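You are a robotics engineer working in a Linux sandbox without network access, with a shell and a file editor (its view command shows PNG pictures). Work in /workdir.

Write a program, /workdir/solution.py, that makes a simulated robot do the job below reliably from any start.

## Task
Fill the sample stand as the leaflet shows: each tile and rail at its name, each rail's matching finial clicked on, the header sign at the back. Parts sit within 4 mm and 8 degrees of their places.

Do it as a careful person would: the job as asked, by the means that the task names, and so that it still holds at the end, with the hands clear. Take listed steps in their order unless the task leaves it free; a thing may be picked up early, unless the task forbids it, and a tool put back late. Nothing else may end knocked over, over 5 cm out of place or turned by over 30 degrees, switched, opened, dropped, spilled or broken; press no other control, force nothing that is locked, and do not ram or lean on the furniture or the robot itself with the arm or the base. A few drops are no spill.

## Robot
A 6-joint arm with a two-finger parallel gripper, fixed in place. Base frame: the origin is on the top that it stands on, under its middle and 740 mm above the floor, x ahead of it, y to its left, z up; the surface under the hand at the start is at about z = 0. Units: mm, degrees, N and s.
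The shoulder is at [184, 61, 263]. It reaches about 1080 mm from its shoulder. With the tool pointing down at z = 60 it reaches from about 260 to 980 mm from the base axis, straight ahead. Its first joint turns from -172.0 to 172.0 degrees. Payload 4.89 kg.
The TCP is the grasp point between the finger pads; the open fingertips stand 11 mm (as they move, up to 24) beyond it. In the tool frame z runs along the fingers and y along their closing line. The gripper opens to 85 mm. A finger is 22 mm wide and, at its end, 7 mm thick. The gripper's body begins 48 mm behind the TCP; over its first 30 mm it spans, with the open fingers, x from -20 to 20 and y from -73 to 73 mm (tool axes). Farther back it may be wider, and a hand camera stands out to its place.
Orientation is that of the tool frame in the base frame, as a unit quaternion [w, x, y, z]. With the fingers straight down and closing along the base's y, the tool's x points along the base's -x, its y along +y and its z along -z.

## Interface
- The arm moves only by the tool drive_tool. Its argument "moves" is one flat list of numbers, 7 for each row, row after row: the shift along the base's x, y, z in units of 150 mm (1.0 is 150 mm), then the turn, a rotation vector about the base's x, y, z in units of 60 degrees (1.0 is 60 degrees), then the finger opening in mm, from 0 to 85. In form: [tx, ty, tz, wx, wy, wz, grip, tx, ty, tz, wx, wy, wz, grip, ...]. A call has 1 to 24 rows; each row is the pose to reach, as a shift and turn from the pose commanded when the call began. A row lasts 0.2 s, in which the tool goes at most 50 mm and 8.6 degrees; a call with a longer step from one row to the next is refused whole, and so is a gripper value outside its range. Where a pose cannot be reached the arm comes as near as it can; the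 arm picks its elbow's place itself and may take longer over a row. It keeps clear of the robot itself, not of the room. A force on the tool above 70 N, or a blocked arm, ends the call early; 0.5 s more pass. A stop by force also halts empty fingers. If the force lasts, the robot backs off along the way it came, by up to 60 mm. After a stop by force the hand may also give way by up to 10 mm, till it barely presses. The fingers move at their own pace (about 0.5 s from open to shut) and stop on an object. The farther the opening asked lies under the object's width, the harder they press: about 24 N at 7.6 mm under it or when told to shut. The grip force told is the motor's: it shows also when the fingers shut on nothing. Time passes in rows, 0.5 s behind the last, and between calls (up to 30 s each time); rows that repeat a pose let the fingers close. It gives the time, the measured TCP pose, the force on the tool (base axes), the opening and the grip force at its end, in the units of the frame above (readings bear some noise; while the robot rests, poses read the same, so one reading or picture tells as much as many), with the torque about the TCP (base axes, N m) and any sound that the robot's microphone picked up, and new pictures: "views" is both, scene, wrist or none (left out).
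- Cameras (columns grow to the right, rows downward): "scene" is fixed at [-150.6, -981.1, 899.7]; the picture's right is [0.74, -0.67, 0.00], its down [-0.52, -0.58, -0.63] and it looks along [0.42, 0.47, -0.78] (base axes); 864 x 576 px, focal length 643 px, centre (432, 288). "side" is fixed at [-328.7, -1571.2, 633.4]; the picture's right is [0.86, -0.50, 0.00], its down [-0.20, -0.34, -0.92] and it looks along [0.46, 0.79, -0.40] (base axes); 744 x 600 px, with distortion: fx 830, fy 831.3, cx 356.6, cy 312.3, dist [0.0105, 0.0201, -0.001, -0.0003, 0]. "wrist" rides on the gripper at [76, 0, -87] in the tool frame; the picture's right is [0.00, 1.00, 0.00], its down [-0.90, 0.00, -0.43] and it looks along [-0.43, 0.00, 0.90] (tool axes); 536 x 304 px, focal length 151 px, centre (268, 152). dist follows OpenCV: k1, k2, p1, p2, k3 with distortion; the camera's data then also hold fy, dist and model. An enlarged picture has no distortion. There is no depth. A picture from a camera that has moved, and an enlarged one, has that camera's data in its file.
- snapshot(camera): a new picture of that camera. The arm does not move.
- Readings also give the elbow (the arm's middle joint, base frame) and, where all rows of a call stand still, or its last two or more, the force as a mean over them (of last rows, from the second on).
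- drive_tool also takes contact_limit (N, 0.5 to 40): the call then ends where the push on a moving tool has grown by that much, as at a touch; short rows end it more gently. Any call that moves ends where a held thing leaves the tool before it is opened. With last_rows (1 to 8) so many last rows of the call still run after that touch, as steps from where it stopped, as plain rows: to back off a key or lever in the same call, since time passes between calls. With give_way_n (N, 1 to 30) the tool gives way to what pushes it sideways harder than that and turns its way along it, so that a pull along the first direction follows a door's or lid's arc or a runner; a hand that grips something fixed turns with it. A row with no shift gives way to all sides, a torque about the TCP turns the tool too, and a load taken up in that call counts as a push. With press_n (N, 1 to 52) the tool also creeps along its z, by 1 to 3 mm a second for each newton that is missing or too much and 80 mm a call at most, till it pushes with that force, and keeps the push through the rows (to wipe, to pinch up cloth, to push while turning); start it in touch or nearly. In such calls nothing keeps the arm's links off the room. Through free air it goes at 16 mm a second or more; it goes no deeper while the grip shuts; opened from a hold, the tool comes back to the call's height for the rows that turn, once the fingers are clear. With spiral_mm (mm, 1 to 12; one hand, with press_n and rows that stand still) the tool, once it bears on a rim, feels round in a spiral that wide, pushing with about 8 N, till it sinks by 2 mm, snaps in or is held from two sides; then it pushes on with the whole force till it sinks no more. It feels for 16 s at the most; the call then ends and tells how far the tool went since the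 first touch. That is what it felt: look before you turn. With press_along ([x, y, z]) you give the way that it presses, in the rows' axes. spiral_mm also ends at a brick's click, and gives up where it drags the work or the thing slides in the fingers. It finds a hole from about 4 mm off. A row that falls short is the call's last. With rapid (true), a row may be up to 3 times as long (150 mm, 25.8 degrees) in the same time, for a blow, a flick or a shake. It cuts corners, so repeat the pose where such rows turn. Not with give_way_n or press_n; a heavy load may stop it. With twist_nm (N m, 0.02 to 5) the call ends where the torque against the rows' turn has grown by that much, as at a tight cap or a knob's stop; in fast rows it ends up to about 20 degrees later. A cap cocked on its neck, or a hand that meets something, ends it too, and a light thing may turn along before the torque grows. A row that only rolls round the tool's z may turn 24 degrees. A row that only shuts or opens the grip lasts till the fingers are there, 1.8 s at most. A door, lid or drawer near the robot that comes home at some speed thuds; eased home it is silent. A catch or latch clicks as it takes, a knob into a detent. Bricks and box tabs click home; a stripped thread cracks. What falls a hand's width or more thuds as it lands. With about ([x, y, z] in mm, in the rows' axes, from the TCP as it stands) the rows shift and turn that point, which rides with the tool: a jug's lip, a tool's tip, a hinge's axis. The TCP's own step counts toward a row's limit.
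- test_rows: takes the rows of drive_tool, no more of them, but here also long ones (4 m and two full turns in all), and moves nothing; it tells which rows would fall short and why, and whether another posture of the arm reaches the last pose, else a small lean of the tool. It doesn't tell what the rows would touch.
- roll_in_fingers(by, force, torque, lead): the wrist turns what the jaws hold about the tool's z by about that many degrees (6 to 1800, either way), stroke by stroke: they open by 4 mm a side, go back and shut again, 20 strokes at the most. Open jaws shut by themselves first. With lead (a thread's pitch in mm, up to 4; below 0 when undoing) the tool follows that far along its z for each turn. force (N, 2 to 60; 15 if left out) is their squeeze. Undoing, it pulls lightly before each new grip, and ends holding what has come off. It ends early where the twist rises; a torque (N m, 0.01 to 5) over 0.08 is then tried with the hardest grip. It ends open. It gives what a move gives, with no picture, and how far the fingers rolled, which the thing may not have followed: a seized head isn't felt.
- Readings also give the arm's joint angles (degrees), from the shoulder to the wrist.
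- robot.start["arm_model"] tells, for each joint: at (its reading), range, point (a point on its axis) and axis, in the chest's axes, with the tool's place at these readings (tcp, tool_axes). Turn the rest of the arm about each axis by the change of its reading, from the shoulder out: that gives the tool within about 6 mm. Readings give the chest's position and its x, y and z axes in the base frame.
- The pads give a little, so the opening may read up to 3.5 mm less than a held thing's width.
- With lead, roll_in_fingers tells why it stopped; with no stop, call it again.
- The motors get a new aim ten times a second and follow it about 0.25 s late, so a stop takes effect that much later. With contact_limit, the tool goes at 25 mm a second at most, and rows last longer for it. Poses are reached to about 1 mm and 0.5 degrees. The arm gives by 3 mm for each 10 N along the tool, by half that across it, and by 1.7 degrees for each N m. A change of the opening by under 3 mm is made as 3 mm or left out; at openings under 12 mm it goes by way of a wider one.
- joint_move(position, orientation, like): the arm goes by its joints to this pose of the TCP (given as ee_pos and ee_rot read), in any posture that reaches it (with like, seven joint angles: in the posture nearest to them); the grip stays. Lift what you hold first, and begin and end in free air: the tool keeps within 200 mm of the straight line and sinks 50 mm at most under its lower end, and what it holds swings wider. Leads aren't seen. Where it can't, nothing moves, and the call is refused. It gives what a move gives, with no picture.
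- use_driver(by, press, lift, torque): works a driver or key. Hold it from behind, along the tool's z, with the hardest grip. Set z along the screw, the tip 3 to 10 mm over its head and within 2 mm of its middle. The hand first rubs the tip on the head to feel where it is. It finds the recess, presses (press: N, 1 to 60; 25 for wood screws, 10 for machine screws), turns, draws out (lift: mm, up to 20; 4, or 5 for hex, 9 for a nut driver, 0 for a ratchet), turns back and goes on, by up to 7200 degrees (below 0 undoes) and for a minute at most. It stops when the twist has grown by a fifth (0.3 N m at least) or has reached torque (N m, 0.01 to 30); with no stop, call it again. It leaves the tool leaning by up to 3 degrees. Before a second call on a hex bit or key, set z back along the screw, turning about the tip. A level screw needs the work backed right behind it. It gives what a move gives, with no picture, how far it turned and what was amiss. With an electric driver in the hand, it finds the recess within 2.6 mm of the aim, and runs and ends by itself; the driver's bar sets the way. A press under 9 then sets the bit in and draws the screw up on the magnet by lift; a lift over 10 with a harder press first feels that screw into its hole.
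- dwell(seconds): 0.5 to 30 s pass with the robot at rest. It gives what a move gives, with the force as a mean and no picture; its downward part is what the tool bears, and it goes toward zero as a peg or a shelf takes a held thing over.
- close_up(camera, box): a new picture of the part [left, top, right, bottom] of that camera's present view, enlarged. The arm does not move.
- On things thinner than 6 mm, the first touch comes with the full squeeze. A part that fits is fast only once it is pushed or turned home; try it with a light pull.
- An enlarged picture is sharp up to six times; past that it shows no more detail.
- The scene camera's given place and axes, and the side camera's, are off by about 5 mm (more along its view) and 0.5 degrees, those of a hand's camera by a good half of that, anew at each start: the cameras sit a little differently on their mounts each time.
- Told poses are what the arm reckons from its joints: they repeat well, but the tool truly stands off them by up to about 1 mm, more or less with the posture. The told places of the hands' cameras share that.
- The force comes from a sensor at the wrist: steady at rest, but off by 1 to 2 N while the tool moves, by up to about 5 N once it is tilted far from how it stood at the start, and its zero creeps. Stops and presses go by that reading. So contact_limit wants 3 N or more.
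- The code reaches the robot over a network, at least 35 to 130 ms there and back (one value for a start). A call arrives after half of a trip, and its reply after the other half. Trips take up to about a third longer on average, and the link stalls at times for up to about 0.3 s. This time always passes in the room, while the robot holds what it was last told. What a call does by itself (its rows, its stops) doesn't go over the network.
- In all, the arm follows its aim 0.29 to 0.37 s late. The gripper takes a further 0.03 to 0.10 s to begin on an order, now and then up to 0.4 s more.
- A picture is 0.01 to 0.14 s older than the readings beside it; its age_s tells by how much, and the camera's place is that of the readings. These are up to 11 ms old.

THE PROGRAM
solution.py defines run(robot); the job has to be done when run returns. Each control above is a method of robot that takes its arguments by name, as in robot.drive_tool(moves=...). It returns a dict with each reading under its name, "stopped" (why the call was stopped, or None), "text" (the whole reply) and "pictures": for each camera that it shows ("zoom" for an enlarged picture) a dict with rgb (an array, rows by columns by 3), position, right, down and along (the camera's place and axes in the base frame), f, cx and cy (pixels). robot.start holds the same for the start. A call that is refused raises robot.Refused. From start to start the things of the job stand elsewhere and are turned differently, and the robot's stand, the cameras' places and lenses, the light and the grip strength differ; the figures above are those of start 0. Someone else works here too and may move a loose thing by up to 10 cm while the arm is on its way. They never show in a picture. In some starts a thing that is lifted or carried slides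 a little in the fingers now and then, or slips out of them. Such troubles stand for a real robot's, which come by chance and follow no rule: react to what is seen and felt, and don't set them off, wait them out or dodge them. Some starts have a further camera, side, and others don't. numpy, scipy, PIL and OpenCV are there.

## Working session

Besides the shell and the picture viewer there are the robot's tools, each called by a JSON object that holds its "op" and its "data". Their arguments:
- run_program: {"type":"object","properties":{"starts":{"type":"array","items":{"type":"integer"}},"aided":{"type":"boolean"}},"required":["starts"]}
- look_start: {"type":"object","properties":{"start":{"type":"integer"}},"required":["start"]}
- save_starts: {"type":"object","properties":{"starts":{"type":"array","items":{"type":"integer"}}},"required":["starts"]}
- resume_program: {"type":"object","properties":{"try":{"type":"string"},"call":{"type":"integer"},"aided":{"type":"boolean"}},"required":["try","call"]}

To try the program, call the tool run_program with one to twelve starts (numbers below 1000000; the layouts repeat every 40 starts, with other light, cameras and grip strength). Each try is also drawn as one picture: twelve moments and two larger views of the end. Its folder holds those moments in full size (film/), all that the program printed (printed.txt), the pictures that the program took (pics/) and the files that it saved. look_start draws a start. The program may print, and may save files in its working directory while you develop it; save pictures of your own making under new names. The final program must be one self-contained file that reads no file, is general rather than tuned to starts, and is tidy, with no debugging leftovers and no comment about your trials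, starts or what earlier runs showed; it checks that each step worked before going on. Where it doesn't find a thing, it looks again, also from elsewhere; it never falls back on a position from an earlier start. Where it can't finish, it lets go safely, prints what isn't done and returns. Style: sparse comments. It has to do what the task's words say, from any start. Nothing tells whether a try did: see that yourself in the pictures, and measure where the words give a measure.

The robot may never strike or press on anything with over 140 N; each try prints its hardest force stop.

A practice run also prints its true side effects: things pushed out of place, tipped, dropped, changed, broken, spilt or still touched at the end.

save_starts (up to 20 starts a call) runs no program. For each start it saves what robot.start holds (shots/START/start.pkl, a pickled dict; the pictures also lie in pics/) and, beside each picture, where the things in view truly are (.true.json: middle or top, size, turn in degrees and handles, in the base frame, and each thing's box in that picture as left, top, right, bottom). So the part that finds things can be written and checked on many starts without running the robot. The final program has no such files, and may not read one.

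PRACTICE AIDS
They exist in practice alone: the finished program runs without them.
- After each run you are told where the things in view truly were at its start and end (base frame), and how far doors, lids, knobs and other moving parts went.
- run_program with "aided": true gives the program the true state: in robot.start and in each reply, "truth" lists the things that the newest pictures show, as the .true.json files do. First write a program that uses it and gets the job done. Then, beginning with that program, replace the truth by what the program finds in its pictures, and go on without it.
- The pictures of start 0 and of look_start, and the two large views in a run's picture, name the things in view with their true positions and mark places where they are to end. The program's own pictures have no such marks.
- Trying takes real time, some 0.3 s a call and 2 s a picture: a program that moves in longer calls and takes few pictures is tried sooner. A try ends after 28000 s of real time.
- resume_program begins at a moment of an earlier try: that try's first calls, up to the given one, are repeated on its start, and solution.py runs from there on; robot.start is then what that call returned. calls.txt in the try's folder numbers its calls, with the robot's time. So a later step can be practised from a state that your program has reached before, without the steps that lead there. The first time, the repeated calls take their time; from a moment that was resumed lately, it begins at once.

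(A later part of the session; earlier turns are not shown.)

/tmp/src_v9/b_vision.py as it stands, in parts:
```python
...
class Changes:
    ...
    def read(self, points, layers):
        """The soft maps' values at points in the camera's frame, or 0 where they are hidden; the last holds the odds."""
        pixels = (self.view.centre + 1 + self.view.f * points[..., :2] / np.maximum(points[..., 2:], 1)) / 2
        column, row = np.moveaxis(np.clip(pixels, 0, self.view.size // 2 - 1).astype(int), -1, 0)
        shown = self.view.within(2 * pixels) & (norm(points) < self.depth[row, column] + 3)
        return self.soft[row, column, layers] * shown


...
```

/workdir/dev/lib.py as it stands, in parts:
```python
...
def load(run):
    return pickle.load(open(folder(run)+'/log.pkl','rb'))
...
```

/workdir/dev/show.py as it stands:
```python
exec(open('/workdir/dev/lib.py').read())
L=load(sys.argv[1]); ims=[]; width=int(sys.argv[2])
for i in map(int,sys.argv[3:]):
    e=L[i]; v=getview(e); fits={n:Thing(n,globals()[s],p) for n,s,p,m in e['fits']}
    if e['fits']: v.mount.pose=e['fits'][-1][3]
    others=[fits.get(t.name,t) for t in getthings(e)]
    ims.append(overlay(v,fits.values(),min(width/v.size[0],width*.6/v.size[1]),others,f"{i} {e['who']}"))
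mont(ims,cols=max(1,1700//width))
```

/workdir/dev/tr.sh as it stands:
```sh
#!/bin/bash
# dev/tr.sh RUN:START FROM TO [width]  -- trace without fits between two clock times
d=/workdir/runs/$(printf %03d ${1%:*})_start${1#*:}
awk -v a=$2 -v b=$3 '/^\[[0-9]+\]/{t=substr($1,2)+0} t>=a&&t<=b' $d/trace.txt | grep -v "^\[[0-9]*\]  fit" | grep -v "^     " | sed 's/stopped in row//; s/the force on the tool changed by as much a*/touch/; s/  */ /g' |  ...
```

{"op": "run_program", "data": {"starts": [102,111,112,103,104,100,113,114,115,116], "aided": true}}

```text
start 102: the program ran to its end; ended at 1332 s after 819 calls; force stops 0; side effects: none; picture: runs/032_start102/film.png
truly, at the start (base frame, mm): sample stand middle [320.0, -482.0, 45.0], turned -91.0 degrees; blue enamel tile middle [309.0, -227.0, 47.0], turned -89.0 degrees; red enamel tile middle [367.0, -130.0, 47.0], turned -89.0 degrees; cream enamel tile middle [249.0, -228.0, 47.0], turned -89.0 degrees; green enamel tile middle [247.0, -132.0, 47.0], turned -89.0 degrees; black enamel tile middle [369.0, -226.0, 47.0], turned -89.0 degrees; yellow enamel tile middle [307.0, -131.0, 47.0], turned -89.0 degrees; header sign middle [423.0, -177.0, 49.0], turned -89.0 degrees; brass rail sample middle [370.0, -770.0, 56.0], turned -90.0 degrees; copper rail sample middle [370.0, -825.0, 56.0], turned -90.0 degrees; nickel rail sample middle [370.0, -715.0, 56.0], turned -90.0 degrees; brass finial middle [285.0, -939.0, 16.0], turned 152.0 degrees; copper finial middle [131.0, -663.0, 16.0], turned 139.0 degrees; nickel finial middle [275.0, -770.0, 25.0], turned 90.0 degrees; tile board middle [323.0, -178.0, 14.0], turned -89.0 degrees
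truly, at the end (base frame, mm): sample stand middle [320.0, -482.0, 45.0], turned -91.0 degrees; blue enamel tile middle [270.0, -356.0, 46.0], turned -90.0 degrees; red enamel tile middle [269.0, -426.0, 46.0], turned -91.0 degrees; cream enamel tile middle [269.0, -496.0, 46.0], turned -91.0 degrees; green enamel tile middle [326.0, -357.0, 70.0], turned -90.0 degrees; black enamel tile middle [325.0, -426.0, 70.0], turned -90.0 degrees; yellow enamel tile middle [323.0, -497.0, 70.0], turned -91.0 degrees; header sign middle [380.0, -428.0, 112.0], turned -91.0 degrees; brass rail sample middle [264.0, -595.0, 55.0], turned -91.0 degrees; copper rail sample middle [318.0, -596.0, 55.0], turned -91.0 degrees; nickel rail sample middle [372.0, -597.0, 55.0], turned -91.0 degrees; brass finial middle [264.0, -595.0, 106.0], turned 136.0 degrees; copper finial middle [318.0, -596.0, 106.0], turned 154.0 degrees; nickel finial middle [372.0, -597.0, 106.0], turned 92.0 degrees; tile board middle [323.0, -178.0, 14.0], turned -89.0 degrees; rail board middle [320.0, -770.0, 15.0], turned -90.0 degrees
header sign: it slipped out of the fingers (forced)
header sign: it slipped out of the fingers (forced)
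header sign: it slipped out of the fingers (forced)
header sign: no clear way leads there
yellow tile: it slipped out of the fingers (forced)
The stand is filled.
[1332] END real 1666 cpu 365

start 111: the program ran to its end; ended at 741 s after 434 calls; force stops 0; side effects: none; picture: runs/032_start111/film.png
truly, at the start (base frame, mm): sample stand middle [520.0, -300.0, 45.0], turned -180.0 degrees; blue enamel tile middle [777.0, -305.0, 47.0], turned 180.0 degrees; red enamel tile middle [873.0, -365.0, 47.0], turned 180.0 degrees; cream enamel tile middle [777.0, -245.0, 47.0], turned 180.0 degrees; green enamel tile middle [873.0, -245.0, 47.0], turned 180.0 degrees; black enamel tile middle [777.0, -365.0, 47.0], turned 180.0 degrees; yellow enamel tile middle [873.0, -305.0, 47.0], turned 180.0 degrees; header sign middle [825.0, -420.0, 49.0], turned 180.0 degrees; brass rail sample middle [230.0, -370.0, 56.0], turned -180.0 degrees; copper rail sample middle [175.0, -370.0, 56.0], turned -180.0 degrees; nickel rail sample middle [285.0, -370.0, 56.0], turned -180.0 degrees; brass finial middle [59.0, -343.0, 16.0], turned 36.0 degrees; copper finial middle [318.0, -251.0, 25.0], turned 121.0 degrees; nickel finial middle [239.0, -243.0, 25.0], turned -129.0 degrees
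truly, at the end (base frame, mm): sample stand middle [520.0, -300.0, 45.0], turned 180.0 degrees; blue enamel tile middle [645.0, -249.0, 46.0], turned -180.0 degrees; red enamel tile middle [575.0, -249.0, 46.0], turned 180.0 degrees; cream enamel tile middle [505.0, -249.0, 46.0], turned -180.0 degrees; green enamel tile middle [645.0, -304.0, 70.0], turned -180.0 degrees; black enamel tile middle [575.0, -304.0, 70.0], turned -180.0 degrees; yellow enamel tile middle [505.0, -304.0, 70.0], turned -180.0 degrees; header sign middle [575.0, -362.0, 112.0], turned 180.0 degrees; brass rail sample middle [405.0, -246.0, 55.0], turned -179.0 degrees; copper rail sample middle [405.0, -300.0, 55.0], turned -179.0 degrees; nickel rail sample middle [405.0, -354.0, 55.0], turned -179.0 degrees; brass finial middle [405.0, -246.0, 106.0], turned 159.0 degrees; copper finial middle [405.0, -300.0, 106.0], turned 102.0 degrees; nickel finial middle [405.0, -354.0, 106.0], turned -116.0 degrees; tile board middle [825.0, -320.0, 14.0], turned -180.0 degrees; rail board middle [230.0, -320.0, 15.0], turned 180.0 degrees
header sign: it slipped out of the fingers (forced)
yellow tile: it slipped out of the fingers (forced)
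The stand is filled.
[741] END real 988 cpu 170

start 112: the program ran to its end; ended at 1541 s after 834 calls; force stops 0; side effects: none; picture: runs/032_start112/film.png
truly, at the start (base frame, mm): sample stand middle [520.0, -313.0, 45.0], turned -179.0 degrees; blue enamel tile middle [774.0, -318.0, 47.0], turned 180.0 degrees; red enamel tile middle [870.0, -378.0, 47.0], turned 180.0 degrees; cream enamel tile middle [774.0, -258.0, 47.0], turned 180.0 degrees; green enamel tile middle [870.0, -258.0, 47.0], turned 180.0 degrees; black enamel tile middle [774.0, -378.0, 47.0], turned 180.0 degrees; yellow enamel tile middle [870.0, -318.0, 47.0], turned 180.0 degrees; header sign middle [822.0, -433.0, 49.0], turned 180.0 degrees; brass rail sample middle [230.0, -370.0, 56.0], turned -180.0 degrees; copper rail sample middle [175.0, -370.0, 56.0], turned -180.0 degrees; nickel rail sample middle [285.0, -370.0, 56.0], turned -180.0 degrees; brass finial middle [148.0, -292.0, 25.0], turned -57.0 degrees; copper finial middle [297.0, -251.0, 25.0], turned 71.0 degrees; nickel finial middle [311.0, -84.0, 16.0], turned 25.0 degrees
truly, at the end (base frame, mm): sample stand middle [520.0, -313.0, 45.0], turned -179.0 degrees; blue enamel tile middle [644.0, -259.0, 46.0], turned 1.0 degrees; red enamel tile middle [574.0, -261.0, 46.0], turned -180.0 degrees; cream enamel tile middle [504.0, -262.0, 46.0], turned -179.0 degrees; green enamel tile middle [645.0, -315.0, 70.0], turned -179.0 degrees; black enamel tile middle [575.0, -315.0, 70.0], turned -179.0 degrees; yellow enamel tile middle [506.0, -317.0, 70.0], turned -179.0 degrees; header sign middle [577.0, -372.0, 112.0], turned -179.0 degrees; brass rail sample middle [404.0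, -260.0, 55.0], turned -179.0 degrees; copper rail sample middle [405.0, -314.0, 55.0], turned -180.0 degrees; nickel rail sample middle [406.0, -368.0, 55.0], turned -179.0 degrees; brass finial middle [404.0, -260.0, 106.0], turned -14.0 degrees; copper finial middle [405.0, -314.0, 106.0], turned 82.0 degrees; nickel finial middle [406.0, -368.0, 106.0], turned 17.0 degrees; tile board middle [822.0, -333.0, 14.0], turned 180.0 degrees; rail board middle [230.0, -320.0, 15.0], turned -180.0 degrees
truly, parts that move: blue mailer front wall turns from 90 (shut) to 0 (open) degrees: 0 at the start, 0 to 0 on the way, 0 at the end
header sign: it slipped out of the fingers (forced)
header sign: it slipped out of the fingers (forced)
header sign: it slipped out of the fingers (forced)
blue tile: it slipped out of the fingers (forced)
The stand is filled.
[1541] END real 1730 cpu 355

start 103: the program ran to its end; ended at 1496 s after 752 calls; force stops 0; side effects: none; picture: runs/032_start103/film.png
truly, at the start (base frame, mm): sample stand middle [520.0, -300.0, 45.0], turned -180.0 degrees; blue enamel tile middle [777.0, -305.0, 47.0], turned 180.0 degrees; red enamel tile middle [873.0, -365.0, 47.0], turned 180.0 degrees; cream enamel tile middle [777.0, -245.0, 47.0], turned 180.0 degrees; green enamel tile middle [873.0, -245.0, 47.0], turned 180.0 degrees; black enamel tile middle [777.0, -365.0, 47.0], turned 180.0 degrees; yellow enamel tile middle [873.0, -305.0, 47.0], turned 180.0 degrees; header sign middle [825.0, -420.0, 49.0], turned 180.0 degrees; brass rail sample middle [215.0, -378.0, 56.0], turned 176.0 degrees; copper rail sample middle [160.0, -374.0, 56.0], turned 176.0 degrees; nickel rail sample middle [270.0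, -381.0, 56.0], turned 176.0 degrees; brass finial middle [166.0, -279.0, 25.0], turned -4.0 degrees; copper finial middle [315.0, -261.0, 25.0], turned -130.0 degrees; nickel finial middle [355.0, -120.0, 16.0], turned 62.0 degrees
truly, at the end (base frame, mm): sample stand middle [520.0, -300.0, 45.0], turned -180.0 degrees; blue enamel tile middle [645.0, -249.0, 46.0], turned 0.0 degrees; red enamel tile middle [575.0, -249.0, 46.0], turned 180.0 degrees; cream enamel tile middle [505.0, -249.0, 46.0], turned 180.0 degrees; green enamel tile middle [645.0, -304.0, 70.0], turned 180.0 degrees; black enamel tile middle [575.0, -304.0, 70.0], turned 180.0 degrees; yellow enamel tile middle [505.0, -304.0, 70.0], turned 180.0 degrees; header sign middle [575.0, -360.0, 112.0], turned -180.0 degrees; brass rail sample middle [405.0, -246.0, 55.0], turned 179.0 degrees; copper rail sample middle [405.0, -300.0, 55.0], turned 179.0 degrees; nickel rail sample middle [405.0, -354.0, 55.0], turned 179.0 degrees; brass finial middle [405.0, -246.0, 106.0], turned 26.0 degrees; copper finial middle [405.0, -300.0, 106.0], turned -133.0 degrees; nickel finial middle [405.0, -354.0, 106.0], turned 49.0 degrees; tile board middle [825.0, -320.0, 14.0], turned 180.0 degrees; rail board middle [218.0, -328.0, 15.0], turned 176.0 degrees
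header sign: it slipped out of the fingers (forced)
header sign: it slipped out of the fingers (forced)
header sign: it slipped out of the fingers (forced)
blue tile: it slipped out of the fingers (forced)
The stand is filled.
[1496] END real 1745 cpu 389

start 104: the program ran to its end; ended at 3101 s after 4032 calls; force stops 0; side effects: none; picture: runs/032_start104/film.png
truly, at the start (base frame, mm): sample stand middle [304.0, -479.0, 45.0], turned -89.0 degrees; blue enamel tile middle [323.0, -225.0, 47.0], turned -89.0 degrees; red enamel tile middle [381.0, -128.0, 47.0], turned -89.0 degrees; cream enamel tile middle [263.0, -227.0, 47.0], turned -89.0 degrees; green enamel tile middle [261.0, -131.0, 47.0], turned -89.0 degrees; black enamel tile middle [383.0, -224.0, 47.0], turned -89.0 degrees; yellow enamel tile middle [321.0, -129.0, 47.0], turned -89.0 degrees; header sign middle [437.0, -175.0, 49.0], turned -89.0 degrees; brass rail sample middle [370.0, -770.0, 56.0], turned -90.0 degrees; copper rail sample middle [370.0, -825.0, 56.0], turned -90.0 degrees; nickel rail sample middle [370.0, -715.0, 56.0], turned -90.0 degrees; brass finial middle [275.0, -825.0, 25.0], turned 90.0 degrees; copper finial middle [239.0, -713.0, 25.0], turned -36.0 degrees; nickel finial middle [133.0, -697.0, 16.0], turned 86.0 degrees; stand leaflet middle [549.0, -733.0, 133.0], turned -89.0 degrees; rail board middle [320.0, -770.0, 15.0], turned -90.0 degrees
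truly, at the end (base frame, mm): sample stand middle [304.0, -479.0, 45.0], turned -89.0 degrees; blue enamel tile middle [323.0, -225.0, 47.0], turned -89.0 degrees; red enamel tile middle [253.0, -425.0, 46.0], turned 91.0 degrees; cream enamel tile middle [253.0, -495.0, 46.0], turned 91.0 degrees; green enamel tile middle [307.0, -355.0, 70.0], turned -89.0 degrees; black enamel tile middle [307.0, -424.0, 70.0], turned -88.0 degrees; yellow enamel tile middle [308.0, -494.0, 70.0], turned -90.0 degrees; header sign middle [363.0, -423.0, 112.0], turned 91.0 degrees; brass rail sample middle [370.0, -770.0, 56.0], turned -90.0 degrees; copper rail sample middle [370.0, -825.0, 56.0], turned -90.0 degrees; nickel rail sample middle [370.0, -715.0, 56.0], turned -90.0 degrees; brass finial middle [275.0, -825.0, 25.0], turned 90.0 degrees; copper finial middle [239.0, -713.0, 25.0], turned -36.0 degrees; nickel finial middle [133.0, -697.0, 16.0], turned 86.0 degrees; tile board middle [337.0, -177.0, 14.0], turned -89.0 degrees; rail board middle [320.0, -770.0, 15.0], turned -90.0 degrees
header sign: it slipped out of the fingers (forced)
header sign: it slipped out of the fingers (forced)
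header sign: it slipped out of the fingers (forced)
yellow tile: it slipped out of the fingers (forced)
cream tile: it slipped out of the fingers
cream tile: it slipped out of the fingers
red tile: it does not go in
red tile: there is nowhere to put it down
Given up: there is nowhere to put it down
Not in place: red tile, blue tile, nickel rail, copper rail, brass rail, nickel finial, copper finial, brass finial
[3101] END real 4131 cpu 1394

start 100: the program ran to its end; ended at 1753 s after 850 calls; force stops 0; side effects: none; picture: runs/032_start100/film.png
truly, at the start (base frame, mm): sample stand middle [527.0, -322.0, 45.0], turned -178.0 degrees; blue enamel tile middle [777.0, -305.0, 47.0], turned 180.0 degrees; red enamel tile middle [873.0, -365.0, 47.0], turned 180.0 degrees; cream enamel tile middle [777.0, -245.0, 47.0], turned 180.0 degrees; green enamel tile middle [873.0, -245.0, 47.0], turned 180.0 degrees; black enamel tile middle [777.0, -365.0, 47.0], turned 180.0 degrees; yellow enamel tile middle [873.0, -305.0, 47.0], turned 180.0 degrees; header sign middle [825.0, -420.0, 49.0], turned 180.0 degrees; brass rail sample middle [210.0, -381.0, 56.0], turned -176.0 degrees; copper rail sample middle [155.0, -385.0, 56.0], turned -176.0 degrees; nickel rail sample middle [265.0, -376.0, 56.0], turned -176.0 degrees; brass finial middle [119.0, -286.0, 25.0], turned 114.0 degrees; copper finial middle [293.0, -242.0, 25.0], turned -12.0 degrees; nickel finial middle [312.0, -99.0, 16.0], turned 9.0 degrees; tile board middle [825.0, -320.0, 14.0], turned 180.0 degrees
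truly, at the end (base frame, mm): sample stand middle [527.0, -322.0, 45.0], turned -178.0 degrees; blue enamel tile middle [650.0, -267.0, 46.0], turned -178.0 degrees; red enamel tile middle [580.0, -269.0, 46.0], turned -179.0 degrees; cream enamel tile middle [510.0, -271.0, 46.0], turned 2.0 degrees; green enamel tile middle [652.0, -322.0, 70.0], turned -178.0 degrees; black enamel tile middle [582.0, -324.0, 70.0], turned -179.0 degrees; yellow enamel tile middle [512.0, -326.0, 70.0], turned -178.0 degrees; header sign middle [584.0, -380.0, 112.0], turned -178.0 degrees; brass rail sample middle [410.0, -271.0, 55.0], turned -177.0 degrees; copper rail sample middle [412.0, -325.0, 55.0], turned -178.0 degrees; nickel rail sample middle [413.0, -379.0, 55.0], turned -178.0 degrees; brass finial middle [410.0, -271.0, 106.0], turned 162.0 degrees; copper finial middle [412.0, -325.0, 106.0], turned 5.0 degrees; nickel finial middle [413.0, -379.0, 106.0], turned 3.0 degrees; tile board middle [825.0, -320.0, 14.0], turned 180.0 degrees; rail board middle [206.0, -331.0, 15.0], turned -176.0 degrees
header sign: it slipped out of the fingers (forced)
header sign: it slipped out of the fingers (forced)
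header sign: it slipped out of the fingers (forced)
cream tile: it slipped out of the fingers (forced)
cream tile: there is no way to take it
The stand is filled.
[1753] END real 2046 cpu 568

start 113: the program ran to its end; ended at 70 s after 39 calls; force stops 0; side effects: none; picture: runs/032_start113/film.png
truly, at the start (base frame, mm): sample stand middle [524.0, -310.0, 45.0], turned -178.0 degrees; blue enamel tile middle [777.0, -305.0, 47.0], turned 180.0 degrees; red enamel tile middle [873.0, -365.0, 47.0], turned 180.0 degrees; cream enamel tile middle [777.0, -245.0, 47.0], turned 180.0 degrees; green enamel tile middle [873.0, -245.0, 47.0], turned 180.0 degrees; black enamel tile middle [777.0, -365.0, 47.0], turned 180.0 degrees; yellow enamel tile middle [873.0, -305.0, 47.0], turned 180.0 degrees; header sign middle [825.0, -420.0, 49.0], turned 180.0 degrees; brass rail sample middle [230.0, -370.0, 56.0], turned -180.0 degrees; copper rail sample middle [175.0, -370.0, 56.0], turned -180.0 degrees; nickel rail sample middle [285.0, -370.0, 56.0], turned -180.0 degrees; brass finial middle [69.0, -379.0, 16.0], turned -4.0 degrees; copper finial middle [322.0, -290.0, 25.0], turned 15.0 degrees; nickel finial middle [257.0, -227.0, 25.0], turned 58.0 degrees; stand leaflet middle [230.0, -563.0, 133.0], turned -177.0 degrees; rail board middle [230.0, -320.0, 15.0], turned 180.0 degrees
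truly, at the end (base frame, mm): sample stand middle [524.0, -310.0, 45.0], turned -178.0 degrees; blue enamel tile middle [777.0, -305.0, 47.0], turned 180.0 degrees; red enamel tile middle [873.0, -365.0, 47.0], turned 180.0 degrees; cream enamel tile middle [777.0, -245.0, 47.0], turned 180.0 degrees; green enamel tile middle [873.0, -245.0, 47.0], turned 180.0 degrees; black enamel tile middle [777.0, -365.0, 47.0], turned 180.0 degrees; yellow enamel tile middle [873.0, -305.0, 47.0], turned 180.0 degrees; header sign middle [825.0, -420.0, 49.0], turned 180.0 degrees; brass rail sample middle [230.0, -370.0, 56.0], turned -180.0 degrees; copper rail sample middle [175.0, -370.0, 56.0], turned -180.0 degrees; nickel rail sample middle [285.0, -370.0, 56.0], turned -180.0 degrees; brass finial middle [69.0, -379.0, 16.0], turned -4.0 degrees; copper finial middle [322.0, -290.0, 25.0], turned 15.0 degrees; nickel finial middle [257.0, -227.0, 25.0], turned 58.0 degrees; tile board middle [825.0, -320.0, 14.0], turned 180.0 degrees; rail board middle [230.0, -320.0, 15.0], turned 180.0 degrees
Given up: the stand is not to be seen well
Not in place: all parts
[70] END real 138 cpu 29

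start 114: the program ran to its end; ended at 6334 s after 40797 calls; force stops 0; side effects: none; picture: runs/032_start114/film.png
truly, at the start (base frame, mm): sample stand middle [521.0, -212.0, 45.0], turned -180.0 degrees; blue enamel tile middle [777.0, -205.0, 47.0], turned 180.0 degrees; red enamel tile middle [873.0, -265.0, 47.0], turned 180.0 degrees; cream enamel tile middle [777.0, -145.0, 47.0], turned 180.0 degrees; green enamel tile middle [873.0, -145.0, 47.0], turned 180.0 degrees; black enamel tile middle [777.0, -265.0, 47.0], turned 180.0 degrees; yellow enamel tile middle [873.0, -205.0, 47.0], turned 180.0 degrees; header sign middle [825.0, -320.0, 49.0], turned 180.0 degrees; brass rail sample middle [217.0, -264.0, 56.0], turned 177.0 degrees; copper rail sample middle [162.0, -261.0, 56.0], turned 177.0 degrees; nickel rail sample middle [272.0, -267.0, 56.0], turned 177.0 degrees; brass finial middle [167.0, -166.0, 25.0], turned -3.0 degrees; copper finial middle [365.0, 5.0, 16.0], turned 134.0 degrees; nickel finial middle [209.0, -165.0, 25.0], turned 172.0 degrees; rail board middle [219.0, -214.0, 15.0], turned 177.0 degrees; stand leaflet middle [214.0, -456.0, 133.0], turned -175.0 degrees
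truly, at the end (base frame, mm): sample stand middle [521.0, -212.0, 45.0], turned -180.0 degrees; blue enamel tile middle [777.0, -205.0, 47.0], turned -180.0 degrees; red enamel tile middle [873.0, -265.0, 47.0], turned -180.0 degrees; cream enamel tile middle [777.0, -145.0, 47.0], turned -180.0 degrees; green enamel tile middle [873.0, -145.0, 47.0], turned -180.0 degrees; black enamel tile middle [777.0, -265.0, 47.0], turned -180.0 degrees; yellow enamel tile middle [873.0, -205.0, 47.0], turned -180.0 degrees; header sign middle [825.0, -315.0, 101.0], turned -90.0 degrees; brass rail sample middle [217.0, -264.0, 56.0], turned 177.0 degrees; copper rail sample middle [162.0, -261.0, 56.0], turned 177.0 degrees; nickel rail sample middle [272.0, -267.0, 56.0], turned 177.0 degrees; brass finial middle [167.0, -166.0, 25.0], turned -3.0 degrees; copper finial middle [365.0, 5.0, 16.0], turned 134.0 degrees; nickel finial middle [209.0, -165.0, 25.0], turned 172.0 degrees; tile board middle [825.0, -220.0, 14.0], turned -180.0 degrees
truly, parts that move: blue mailer right front ear turns from 90 (shut) to 0 (open) degrees: -0 at the start, -0 to -0 on the way, -0 at the end
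r way leads there
cream tile: no clear way leads there
red tile: there is no way to take it
red tile: no clear way leads there
red tile: no clear way leads there
red tile: no clear way leads there
red tile: no clear way leads there
red tile: no clear way leads there
red tile: no clear way leads there
red tile: no clear way leads there
red tile: no clear way leads there
red tile: no clear way leads there
red tile: no clear way leads there
red tile: no clear way leads there
blue tile: there is no way to take it
blue tile: no clear way leads there
blue tile: no clear way leads there
blue tile: no clear way leads there
blue tile: no clear way leads there
blue tile: no clear way leads there
blue tile: no clear way leads there
blue tile: no clear way leads there
blue tile: no clear way leads there
blue tile: no clear way leads there
blue tile: no clear way leads there
blue tile: no clear way leads there
nickel rail: there is no way to take it
nickel rail: no clear way leads there
nickel rail: no clear way leads there
nickel rail: no clear way leads there
nickel rail: no clear way leads there
nickel rail: no clear way leads there
nickel rail: no clear way leads there
nickel rail: no clear way leads there
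nickel rail: no clear way leads there
nickel rail: no clear way leads there
nickel rail: no clear way leads there
nickel rail: no clear way leads there
copper rail: there is no way to take it
copper rail: no clear way leads there
copper rail: no clear way leads there
copper rail: no clear way leads there
copper rail: no clear way leads there
copper rail: no clear way leads there
copper rail: no clear way leads there
copper rail: no clear way leads there
copper rail: no clear way leads there
copper rail: no clear way leads there
copper rail: no clear way leads there
copper rail: no clear way leads there
brass rail: there is no way to take it
brass rail: no clear way leads there
brass rail: no clear way leads there
brass rail: no clear way leads there
brass rail: no clear way leads there
brass rail: no clear way leads there
brass rail: no clear way leads there
brass rail: no clear way leads there
brass rail: no clear way leads there
brass rail: no clear way leads there
brass rail: no clear way leads there
brass rail: no clear way leads there
Given up: no clear way leads there
Not in place: header sign, yellow tile, black tile, green tile, cream tile, red tile, blue tile, nickel rail, copper rail, brass rail, nickel finial, copper fin
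[6334] END real 12825 cpu 3648

start 115: the program ran to its end; ended at 1903 s after 1303 calls; force stops 0; side effects: none; picture: runs/032_start115/film.png
truly, at the start (base frame, mm): sample stand middle [314.0, 418.0, 45.0], turned -93.0 degrees; blue enamel tile middle [305.0, 677.0, 47.0], turned -90.0 degrees; red enamel tile middle [365.0, 773.0, 47.0], turned -90.0 degrees; cream enamel tile middle [245.0, 677.0, 47.0], turned -90.0 degrees; green enamel tile middle [245.0, 773.0, 47.0], turned -90.0 degrees; black enamel tile middle [365.0, 677.0, 47.0], turned -90.0 degrees; yellow enamel tile middle [305.0, 773.0, 47.0], turned -90.0 degrees; header sign middle [420.0, 725.0, 49.0], turned -90.0 degrees; brass rail sample middle [391.0, 131.0, 56.0], turned -83.0 degrees; copper rail sample middle [398.0, 77.0, 56.0], turned -83.0 degrees; nickel rail sample middle [384.0, 186.0, 56.0], turned -83.0 degrees; brass finial middle [367.0, -57.0, 16.0], turned 17.0 degrees; copper finial middle [290.0, 174.0, 25.0], turned 97.0 degrees; nickel finial middle [98.0, 186.0, 16.0], turned 163.0 degrees; stand leaflet middle [575.0, 150.0, 133.0], turned -90.0 degrees; rail board middle [342.0, 125.0, 15.0], turned -83.0 degrees
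truly, at the end (base frame, mm): sample stand middle [314.0, 418.0, 45.0], turned -93.0 degrees; blue enamel tile middle [269.0, 545.0, 46.0], turned -93.0 degrees; red enamel tile middle [265.0, 476.0, 46.0], turned -93.0 degrees; cream enamel tile middle [262.0, 406.0, 46.0], turned -93.0 degrees; green enamel tile middle [324.0, 543.0, 70.0], turned -93.0 degrees; black enamel tile middle [320.0, 473.0, 70.0], turned -93.0 degrees; yellow enamel tile middle [317.0, 403.0, 70.0], turned -93.0 degrees; header sign middle [376.0, 470.0, 112.0], turned 87.0 degrees; brass rail sample middle [255.0, 306.0, 55.0], turned -93.0 degrees; copper rail sample middle [308.0, 303.0, 55.0], turned -93.0 degrees; nickel rail sample middle [362.0, 301.0, 55.0], turned -93.0 degrees; brass finial middle [255.0, 306.0, 106.0], turned 89.0 degrees; copper finial middle [308.0, 303.0, 106.0], turned 112.0 degrees; nickel finial middle [362.0, 301.0, 106.0], turned -126.0 degrees; tile board middle [320.0, 725.0, 14.0], turned -90.0 degrees; rail board middle [342.0, 125.0, 15.0], turned -83.0 degrees
header sign: it slipped out of the fingers (forced)
header sign: it slipped out of the fingers (forced)
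cream tile: it slipped out of the fingers (forced)
nickel finial: it is not to be found
nickel finial: it is not to be found
The stand is filled.
[1903] END real 1906 cpu 422

start 116: the program ran to its end; ended at 904 s after 548 calls; force stops 0; side effects: none; picture: runs/032_start116/film.png
truly, at the start (base frame, mm): sample stand middle [470.0, -300.0, 45.0], turned -180.0 degrees; blue enamel tile middle [727.0, -305.0, 47.0], turned 180.0 degrees; red enamel tile middle [823.0, -365.0, 47.0], turned 180.0 degrees; cream enamel tile middle [727.0, -245.0, 47.0], turned 180.0 degrees; green enamel tile middle [823.0, -245.0, 47.0], turned 180.0 degrees; black enamel tile middle [727.0, -365.0, 47.0], turned 180.0 degrees; yellow enamel tile middle [823.0, -305.0, 47.0], turned 180.0 degrees; header sign middle [775.0, -420.0, 49.0], turned 180.0 degrees; brass rail sample middle [180.0, -366.0, 56.0], turned 178.0 degrees; copper rail sample middle [125.0, -364.0, 56.0], turned 178.0 degrees; nickel rail sample middle [235.0, -368.0, 56.0], turned 178.0 degrees; brass finial middle [105.0, -274.0, 25.0], turned 127.0 degrees; copper finial middle [301.0, -143.0, 16.0], turned -46.0 degrees; nickel finial middle [165.0, -275.0, 25.0], turned -171.0 degrees; tile board middle [775.0, -320.0, 14.0], turned 180.0 degrees
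truly, at the end (base frame, mm): sample stand middle [470.0, -300.0, 45.0], turned -180.0 degrees; blue enamel tile middle [595.0, -249.0, 46.0], turned 180.0 degrees; red enamel tile middle [525.0, -249.0, 46.0], turned 180.0 degrees; cream enamel tile middle [455.0, -249.0, 46.0], turned -180.0 degrees; green enamel tile middle [595.0, -304.0, 70.0], turned 180.0 degrees; black enamel tile middle [525.0, -305.0, 70.0], turned -180.0 degrees; yellow enamel tile middle [455.0, -304.0, 70.0], turned 180.0 degrees; header sign middle [526.0, -360.0, 112.0], turned -180.0 degrees; brass rail sample middle [355.0, -246.0, 55.0], turned -180.0 degrees; copper rail sample middle [355.0, -300.0, 55.0], turned 180.0 degrees; nickel rail sample middle [355.0, -354.0, 55.0], turned -179.0 degrees; brass finial middle [355.0, -246.0, 106.0], turned 124.0 degrees; copper finial middle [355.0, -300.0, 106.0], turned -44.0 degrees; nickel finial middle [355.0, -354.0, 106.0], turned -140.0 degrees; tile board middle [775.0, -320.0, 14.0], turned -180.0 degrees; rail board middle [181.0, -316.0, 15.0], turned 178.0 degrees
header sign: it slipped out of the fingers (forced)
header sign: it slipped out of the fingers (forced)
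black tile: it slipped out of the fingers (forced)
The stand is filled.
[904] END real 1139 cpu 215
```

```bash
cd /workdir; cat runs/032_start113/trace.txt | cut -c1-180; python3 - <<'E'
exec(open('/workdir/dev/lib.py').read())
L=load('32:113'); print([(i,e['camera'],e['who']) for i,e in enumerate(L)])
E
```

```text
[18] located stand True [ 528.46 -308.14    0.  ] yaw -178.2 up [ 0. -0.] 1.00
[25]  fit review stand v[5] 0.37 d[-0.88  4.95 -2.88] [0.09 0.01 0.53]
[25]  fit review stand v[5] 0.41 d[ 0.73  0.39 -0.42] [ 0.04 -0.01 -0.03]
[29] located stand True [ 528.42 -308.21    0.  ] yaw -178.2 up [ 0. -0.] 1.00
[42]  fit review stand v[9] 0.42 d[ 2.81 -1.5  -2.57] [0.3  0.15 0.19]
[42]  fit review stand v[9] 0.50 d[ 0.21  0.31 -0.46] [0.12 0.06 0.07]
[52] located stand True [ 528.49 -308.14    0.  ] yaw -178.2 up [ 0. -0.] 1.00
[60]  fit review stand v[13] 0.39 d[-2.38  2.66 -1.85] [0.12 0.02 0.68]
[60]  fit review stand v[13] 0.37 d[ 0.47  0.03 -0.32] [ 0.04  0.01 -0.06]
[65] located stand True [ 528.43 -308.21    0.  ] yaw -178.2 up [ 0. -0.] 1.00
Given up: the stand is not to be seen well
Not in place: all parts
[70] END real 138 cpu 29
[(0, 'wrist', '__init__'), (1, 'scene', '__init__'), (2, 'wrist', 'locate'), (3, 'scene', 'locate'), (4, 'scene', 'confirm'), (5, 'wrist', 'review'), (6, 'wrist', 'locate'), (7, 'scene', 'locate'), (8, 'scene', 'confirm'), (9, 'wrist', 'review'), (10, 'wrist', 'locate'), (11, 'scene', 'locate'), (12, 'scene', 'confirm'), (13, 'wrist', 'review'), (14, 'wrist', 'locate'), (15, 'scene', 'locate'), (16, 'scene', 'confirm')]
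```

```bash
cd /workdir; dev/tr.sh 32:114 135 1200 200 | grep -v "stop: [0-9]*: touch" | head -50; grep -n "drive_tool" runs/032_start114/calls.txt | tail -4
```

```text
[136] FORCED DROP header sign [ 701. -296.56 159.08]
header sign: it slipped out of the fingers (forced)
[146] sits header sign stand False TRUE [700.0, -365.0, 17.0] yaw 178.0 tilt 115
[169] scan header sign 30 [ 701. -296.56 0. ] 110 TRUE [700.0, -365.0, 17.0] yaw 178.0 tilt 115 
[212] examine header sign 1.94 33 merit 1.07 sup 0.87 [ 699.96 -365.31 17.19] [-0.04 -0.9 -0.43] TRUE [700.0, -365.0, 17.0] yaw 178.0 tilt 115
[212] no plan header sign
[255] DRAGGED header sign [ 699.96 -415.31 17.19] [ 700.3 -415.3 56.1]
[282] examine header sign 2.21 36 merit 1.31 sup 0.91 [ 701. -400.77 2.16] [-0.19 -0.98 -0. ] TRUE [702.0, -401.0, 3.0] yaw 169.0 tilt 90
[282] plan header sign to table width (75, 85) tcp in part [-12. 14.47 37.5 ] [ 0. -1. -0.] lean [ 0.25 0.11 -0. ] roll -32 room 2.0
[317] fetched header sign o 74.7
[318] plan header sign to tile board width (75, 85) tcp in part [21.74 16.86 37.5 ] [-0.5 -0.87 0. ] lean [-0. 30. 0.] roll -8 room 1.3
[336] laid down header sign [572.3 27.65 2.59] [-0. -1. 0.]
[359] examine header sign 2.24 41 merit 1.33 sup 0.92 [571.93 27.41 2.7 ] [-0. -1. -0.01] TRUE [572.0, 28.0, 3.0] yaw 180.0 tilt 90
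[359] plan header sign to tile board width (75, 85) tcp in part [-21.74 16.86 37.5 ] [ 0.5 -0.87 -0. ] lean [ 0.55 -29.89 0. ] roll -15 room 1.1
[390] fetched header sign o 74.7
[403] FORCED DROP header sign [ 825.1 -320.12 143.87]
header sign: it slipped out of the fingers (forced)
[416] sits header sign tile board False TRUE [826.0, -414.0, 17.0] yaw -90.0 tilt 90
[440] scan header sign 46 [ 825.1 -320.12 0. ] 110 TRUE [826.0, -414.0, 17.0] yaw -90.0 tilt 90 
[484] examine header sign 1.92 49 merit 1.11 sup 0.82 [ 825.49 -414.2 17.14] [ 1. 0. -0.01] TRUE [826.0, -414.0, 17.0] yaw -90.0 tilt 90
[484] plan header sign to tile board width (75, 85) tcp in part [15.16 3.16 37.5 ] [-0.71 -0.71 0. ] lean [-35.44 0.35 0. ] roll 56 room 4.1
[510] fetched header sign o 74.7
[519] FORCED DROP header sign [ 833.56 -358. 156.12]
header sign: it slipped out of the fingers (forced)
[530] sits header sign tile board False TRUE [772.0, -473.0, 3.0] yaw 16.0 tilt 90
[554] scan header sign 54 [ 833.56 -358.1 0. ] 110 TRUE [772.0, -473.0, 3.0] yaw 16.0 tilt 90 
[594] examine header sign 2.19 57 merit 1.27 sup 0.92 [ 771.68 -473.66 2.42] [ 0.28 -0.96 -0.01] TRUE [772.0, -473.0, 3.0] yaw 16.0 tilt 90
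[594] plan header sign to table width (75, 85) tcp in part [ 8.98 15.79 37.5 ] [-0.26 -0.97 0. ] lean [-3.9 14.91 0. ] roll -54 room 1.0
[630] fetched header sign o 74.7
[631] plan header sign to tile board width (75, 85) tcp in part [21.74 16.86 37.5 ] [-0.5 -0.87 0. ] lean [-0. 30. 0.] roll -8 room 1.3
[650] laid down header sign [551.65 27.99 2.79] [-0. -1. 0.]
[672] examine header sign 2.2 62 merit 1.32 sup 0.88 [550.76 28.1 3.06] [-0. -1. -0.01] TRUE [551.0, 28.0, 3.0] yaw 0.0 tilt 90
[672] plan header sign to tile board width (75, 85) tcp in part [-21.74 16.86 37.5 ] [ 0.5 -0.87 -0. ] lean [ 0.74 -29.8 0. ] roll -16 room 1.3
[702] fetched header sign o 74.7
[714] sight header sign False over seat [-43.63 -0.25 -0.03] yaw 0.0 up [0.02 0.01] 1.00 lean [-60.11 -0.21 0. ] roll -122
[714] show header sign [ 825. -305.2 165.5] 0.44 [ 787.53 -321.32 144.38] yaw -126.8 up [89.77 0.22] -0.00 TRUE [825.0, -322.0, 144.0] yaw -20.0 tilt 90
[736] sight header sign True over seat [-42.52 -2.27 -0.17] yaw -0.2 up [-0.02 0.97] 1.00 lean [-60.11 -0.18 0. ] roll -122
header sign: no clear way leads there
header sign: no clear way leads there
header sign: no clear way leads there
header sign: no clear way leads there
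header sign: no clear way leads there
header sign: no clear way leads there
[752] no plan yellow tile
[752] DRAGGED yellow tile [ 873.12 -205.16 46.3 ] [ 824.9 -295. 126.2]
yellow tile: there is no way to take it
yellow tile: no clear way leads there
yellow tile: no clear way leads there
yellow tile: no clear way leads there
yellow tile: no clear way leads there
332:332 749.6 s drive_tool
333:333 750.9 s drive_tool
334:334 751.8 s drive_tool
40797:40797 6334.3 s drive_tool
```

```bash
cd /workdir; python3 dev/show.py 32:113 700 2 4 5 9; awk '/^\[736\]/,/^\[753\]/' runs/032_start114/trace.txt | cut -c1-200 | head -30; sed -n '325,340p' runs/032_start114/calls.txt
```

```text
[736]  fit sight tile board v[66] 0.50 d[-0.   -0.4  -0.02] [-0.    0.   -0.05]
[736]  fit scene_view tile board v[67] 0.85 d[ 0.21 -0.27  0.2 ] [-0. -0.  0.]
[736]  fit gauge header sign v[66, 67] 0.96 d[ 0.77 -2.13  0.15] [-0.96 -0.19 -0.4 ]
[736] sight header sign True over seat [-42.52  -2.27  -0.17] yaw -0.2 up [-0.02  0.97] 1.00 lean [-60.11  -0.18   0.  ] roll -122
[740]   stop: stopped in row 6: the force on the tool changed by as much a [ 825.7 -302.   138.1] F [ 0.7 -0.3  0.4] o 74.7
[744]   stop: stopped in row 5: the force on the tool changed by as much a [ 825.1 -301.1  138.4] F [0.2 0.3 0.8] o 74.7
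[750]   stop: stopped in row 4: the force on the tool changed by as much a [ 825.4 -302.9  122.4] F [0.7 0.4 0.9] o 74.7
header sign: no clear way leads there
header sign: no clear way leads there
header sign: no clear way leads there
header sign: no clear way leads there
header sign: no clear way leads there
header sign: no clear way leads there
[752] no plan yellow tile
[752] DRAGGED yellow tile [ 873.12 -205.16   46.3 ] [ 824.9 -295.   126.2]
yellow tile: there is no way to take it
yellow tile: no clear way leads there
yellow tile: no clear way leads there
yellow tile: no clear way leads there
yellow tile: no clear way leads there
yellow tile: no clear way leads there
yellow tile: no clear way leads there
yellow tile: no clear way leads there
yellow tile: no clear way leads there
yellow tile: no clear way leads there
yellow tile: no clear way leads there
yellow tile: no clear way leads there
[752] no plan black tile
[752] DRAGGED black tile [ 777.54 -265.55   46.57] [ 824.9 -295.   126.2]
black tile: there is no way to take it
325 740.1 s drive_tool
326 741.1 s drive_tool
327 742.2 s drive_tool
328 743.9 s drive_tool
329 744.9 s drive_tool
330 746.0 s drive_tool
331 748.0 s drive_tool
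332 749.6 s drive_tool
333 750.9 s drive_tool
334 751.8 s drive_tool
335 752.2 s test_rows
336 752.4 s test_rows
337 752.5 s test_rows
338 752.7 s test_rows
339 752.8 s test_rows
340 753.0 s test_rows
```

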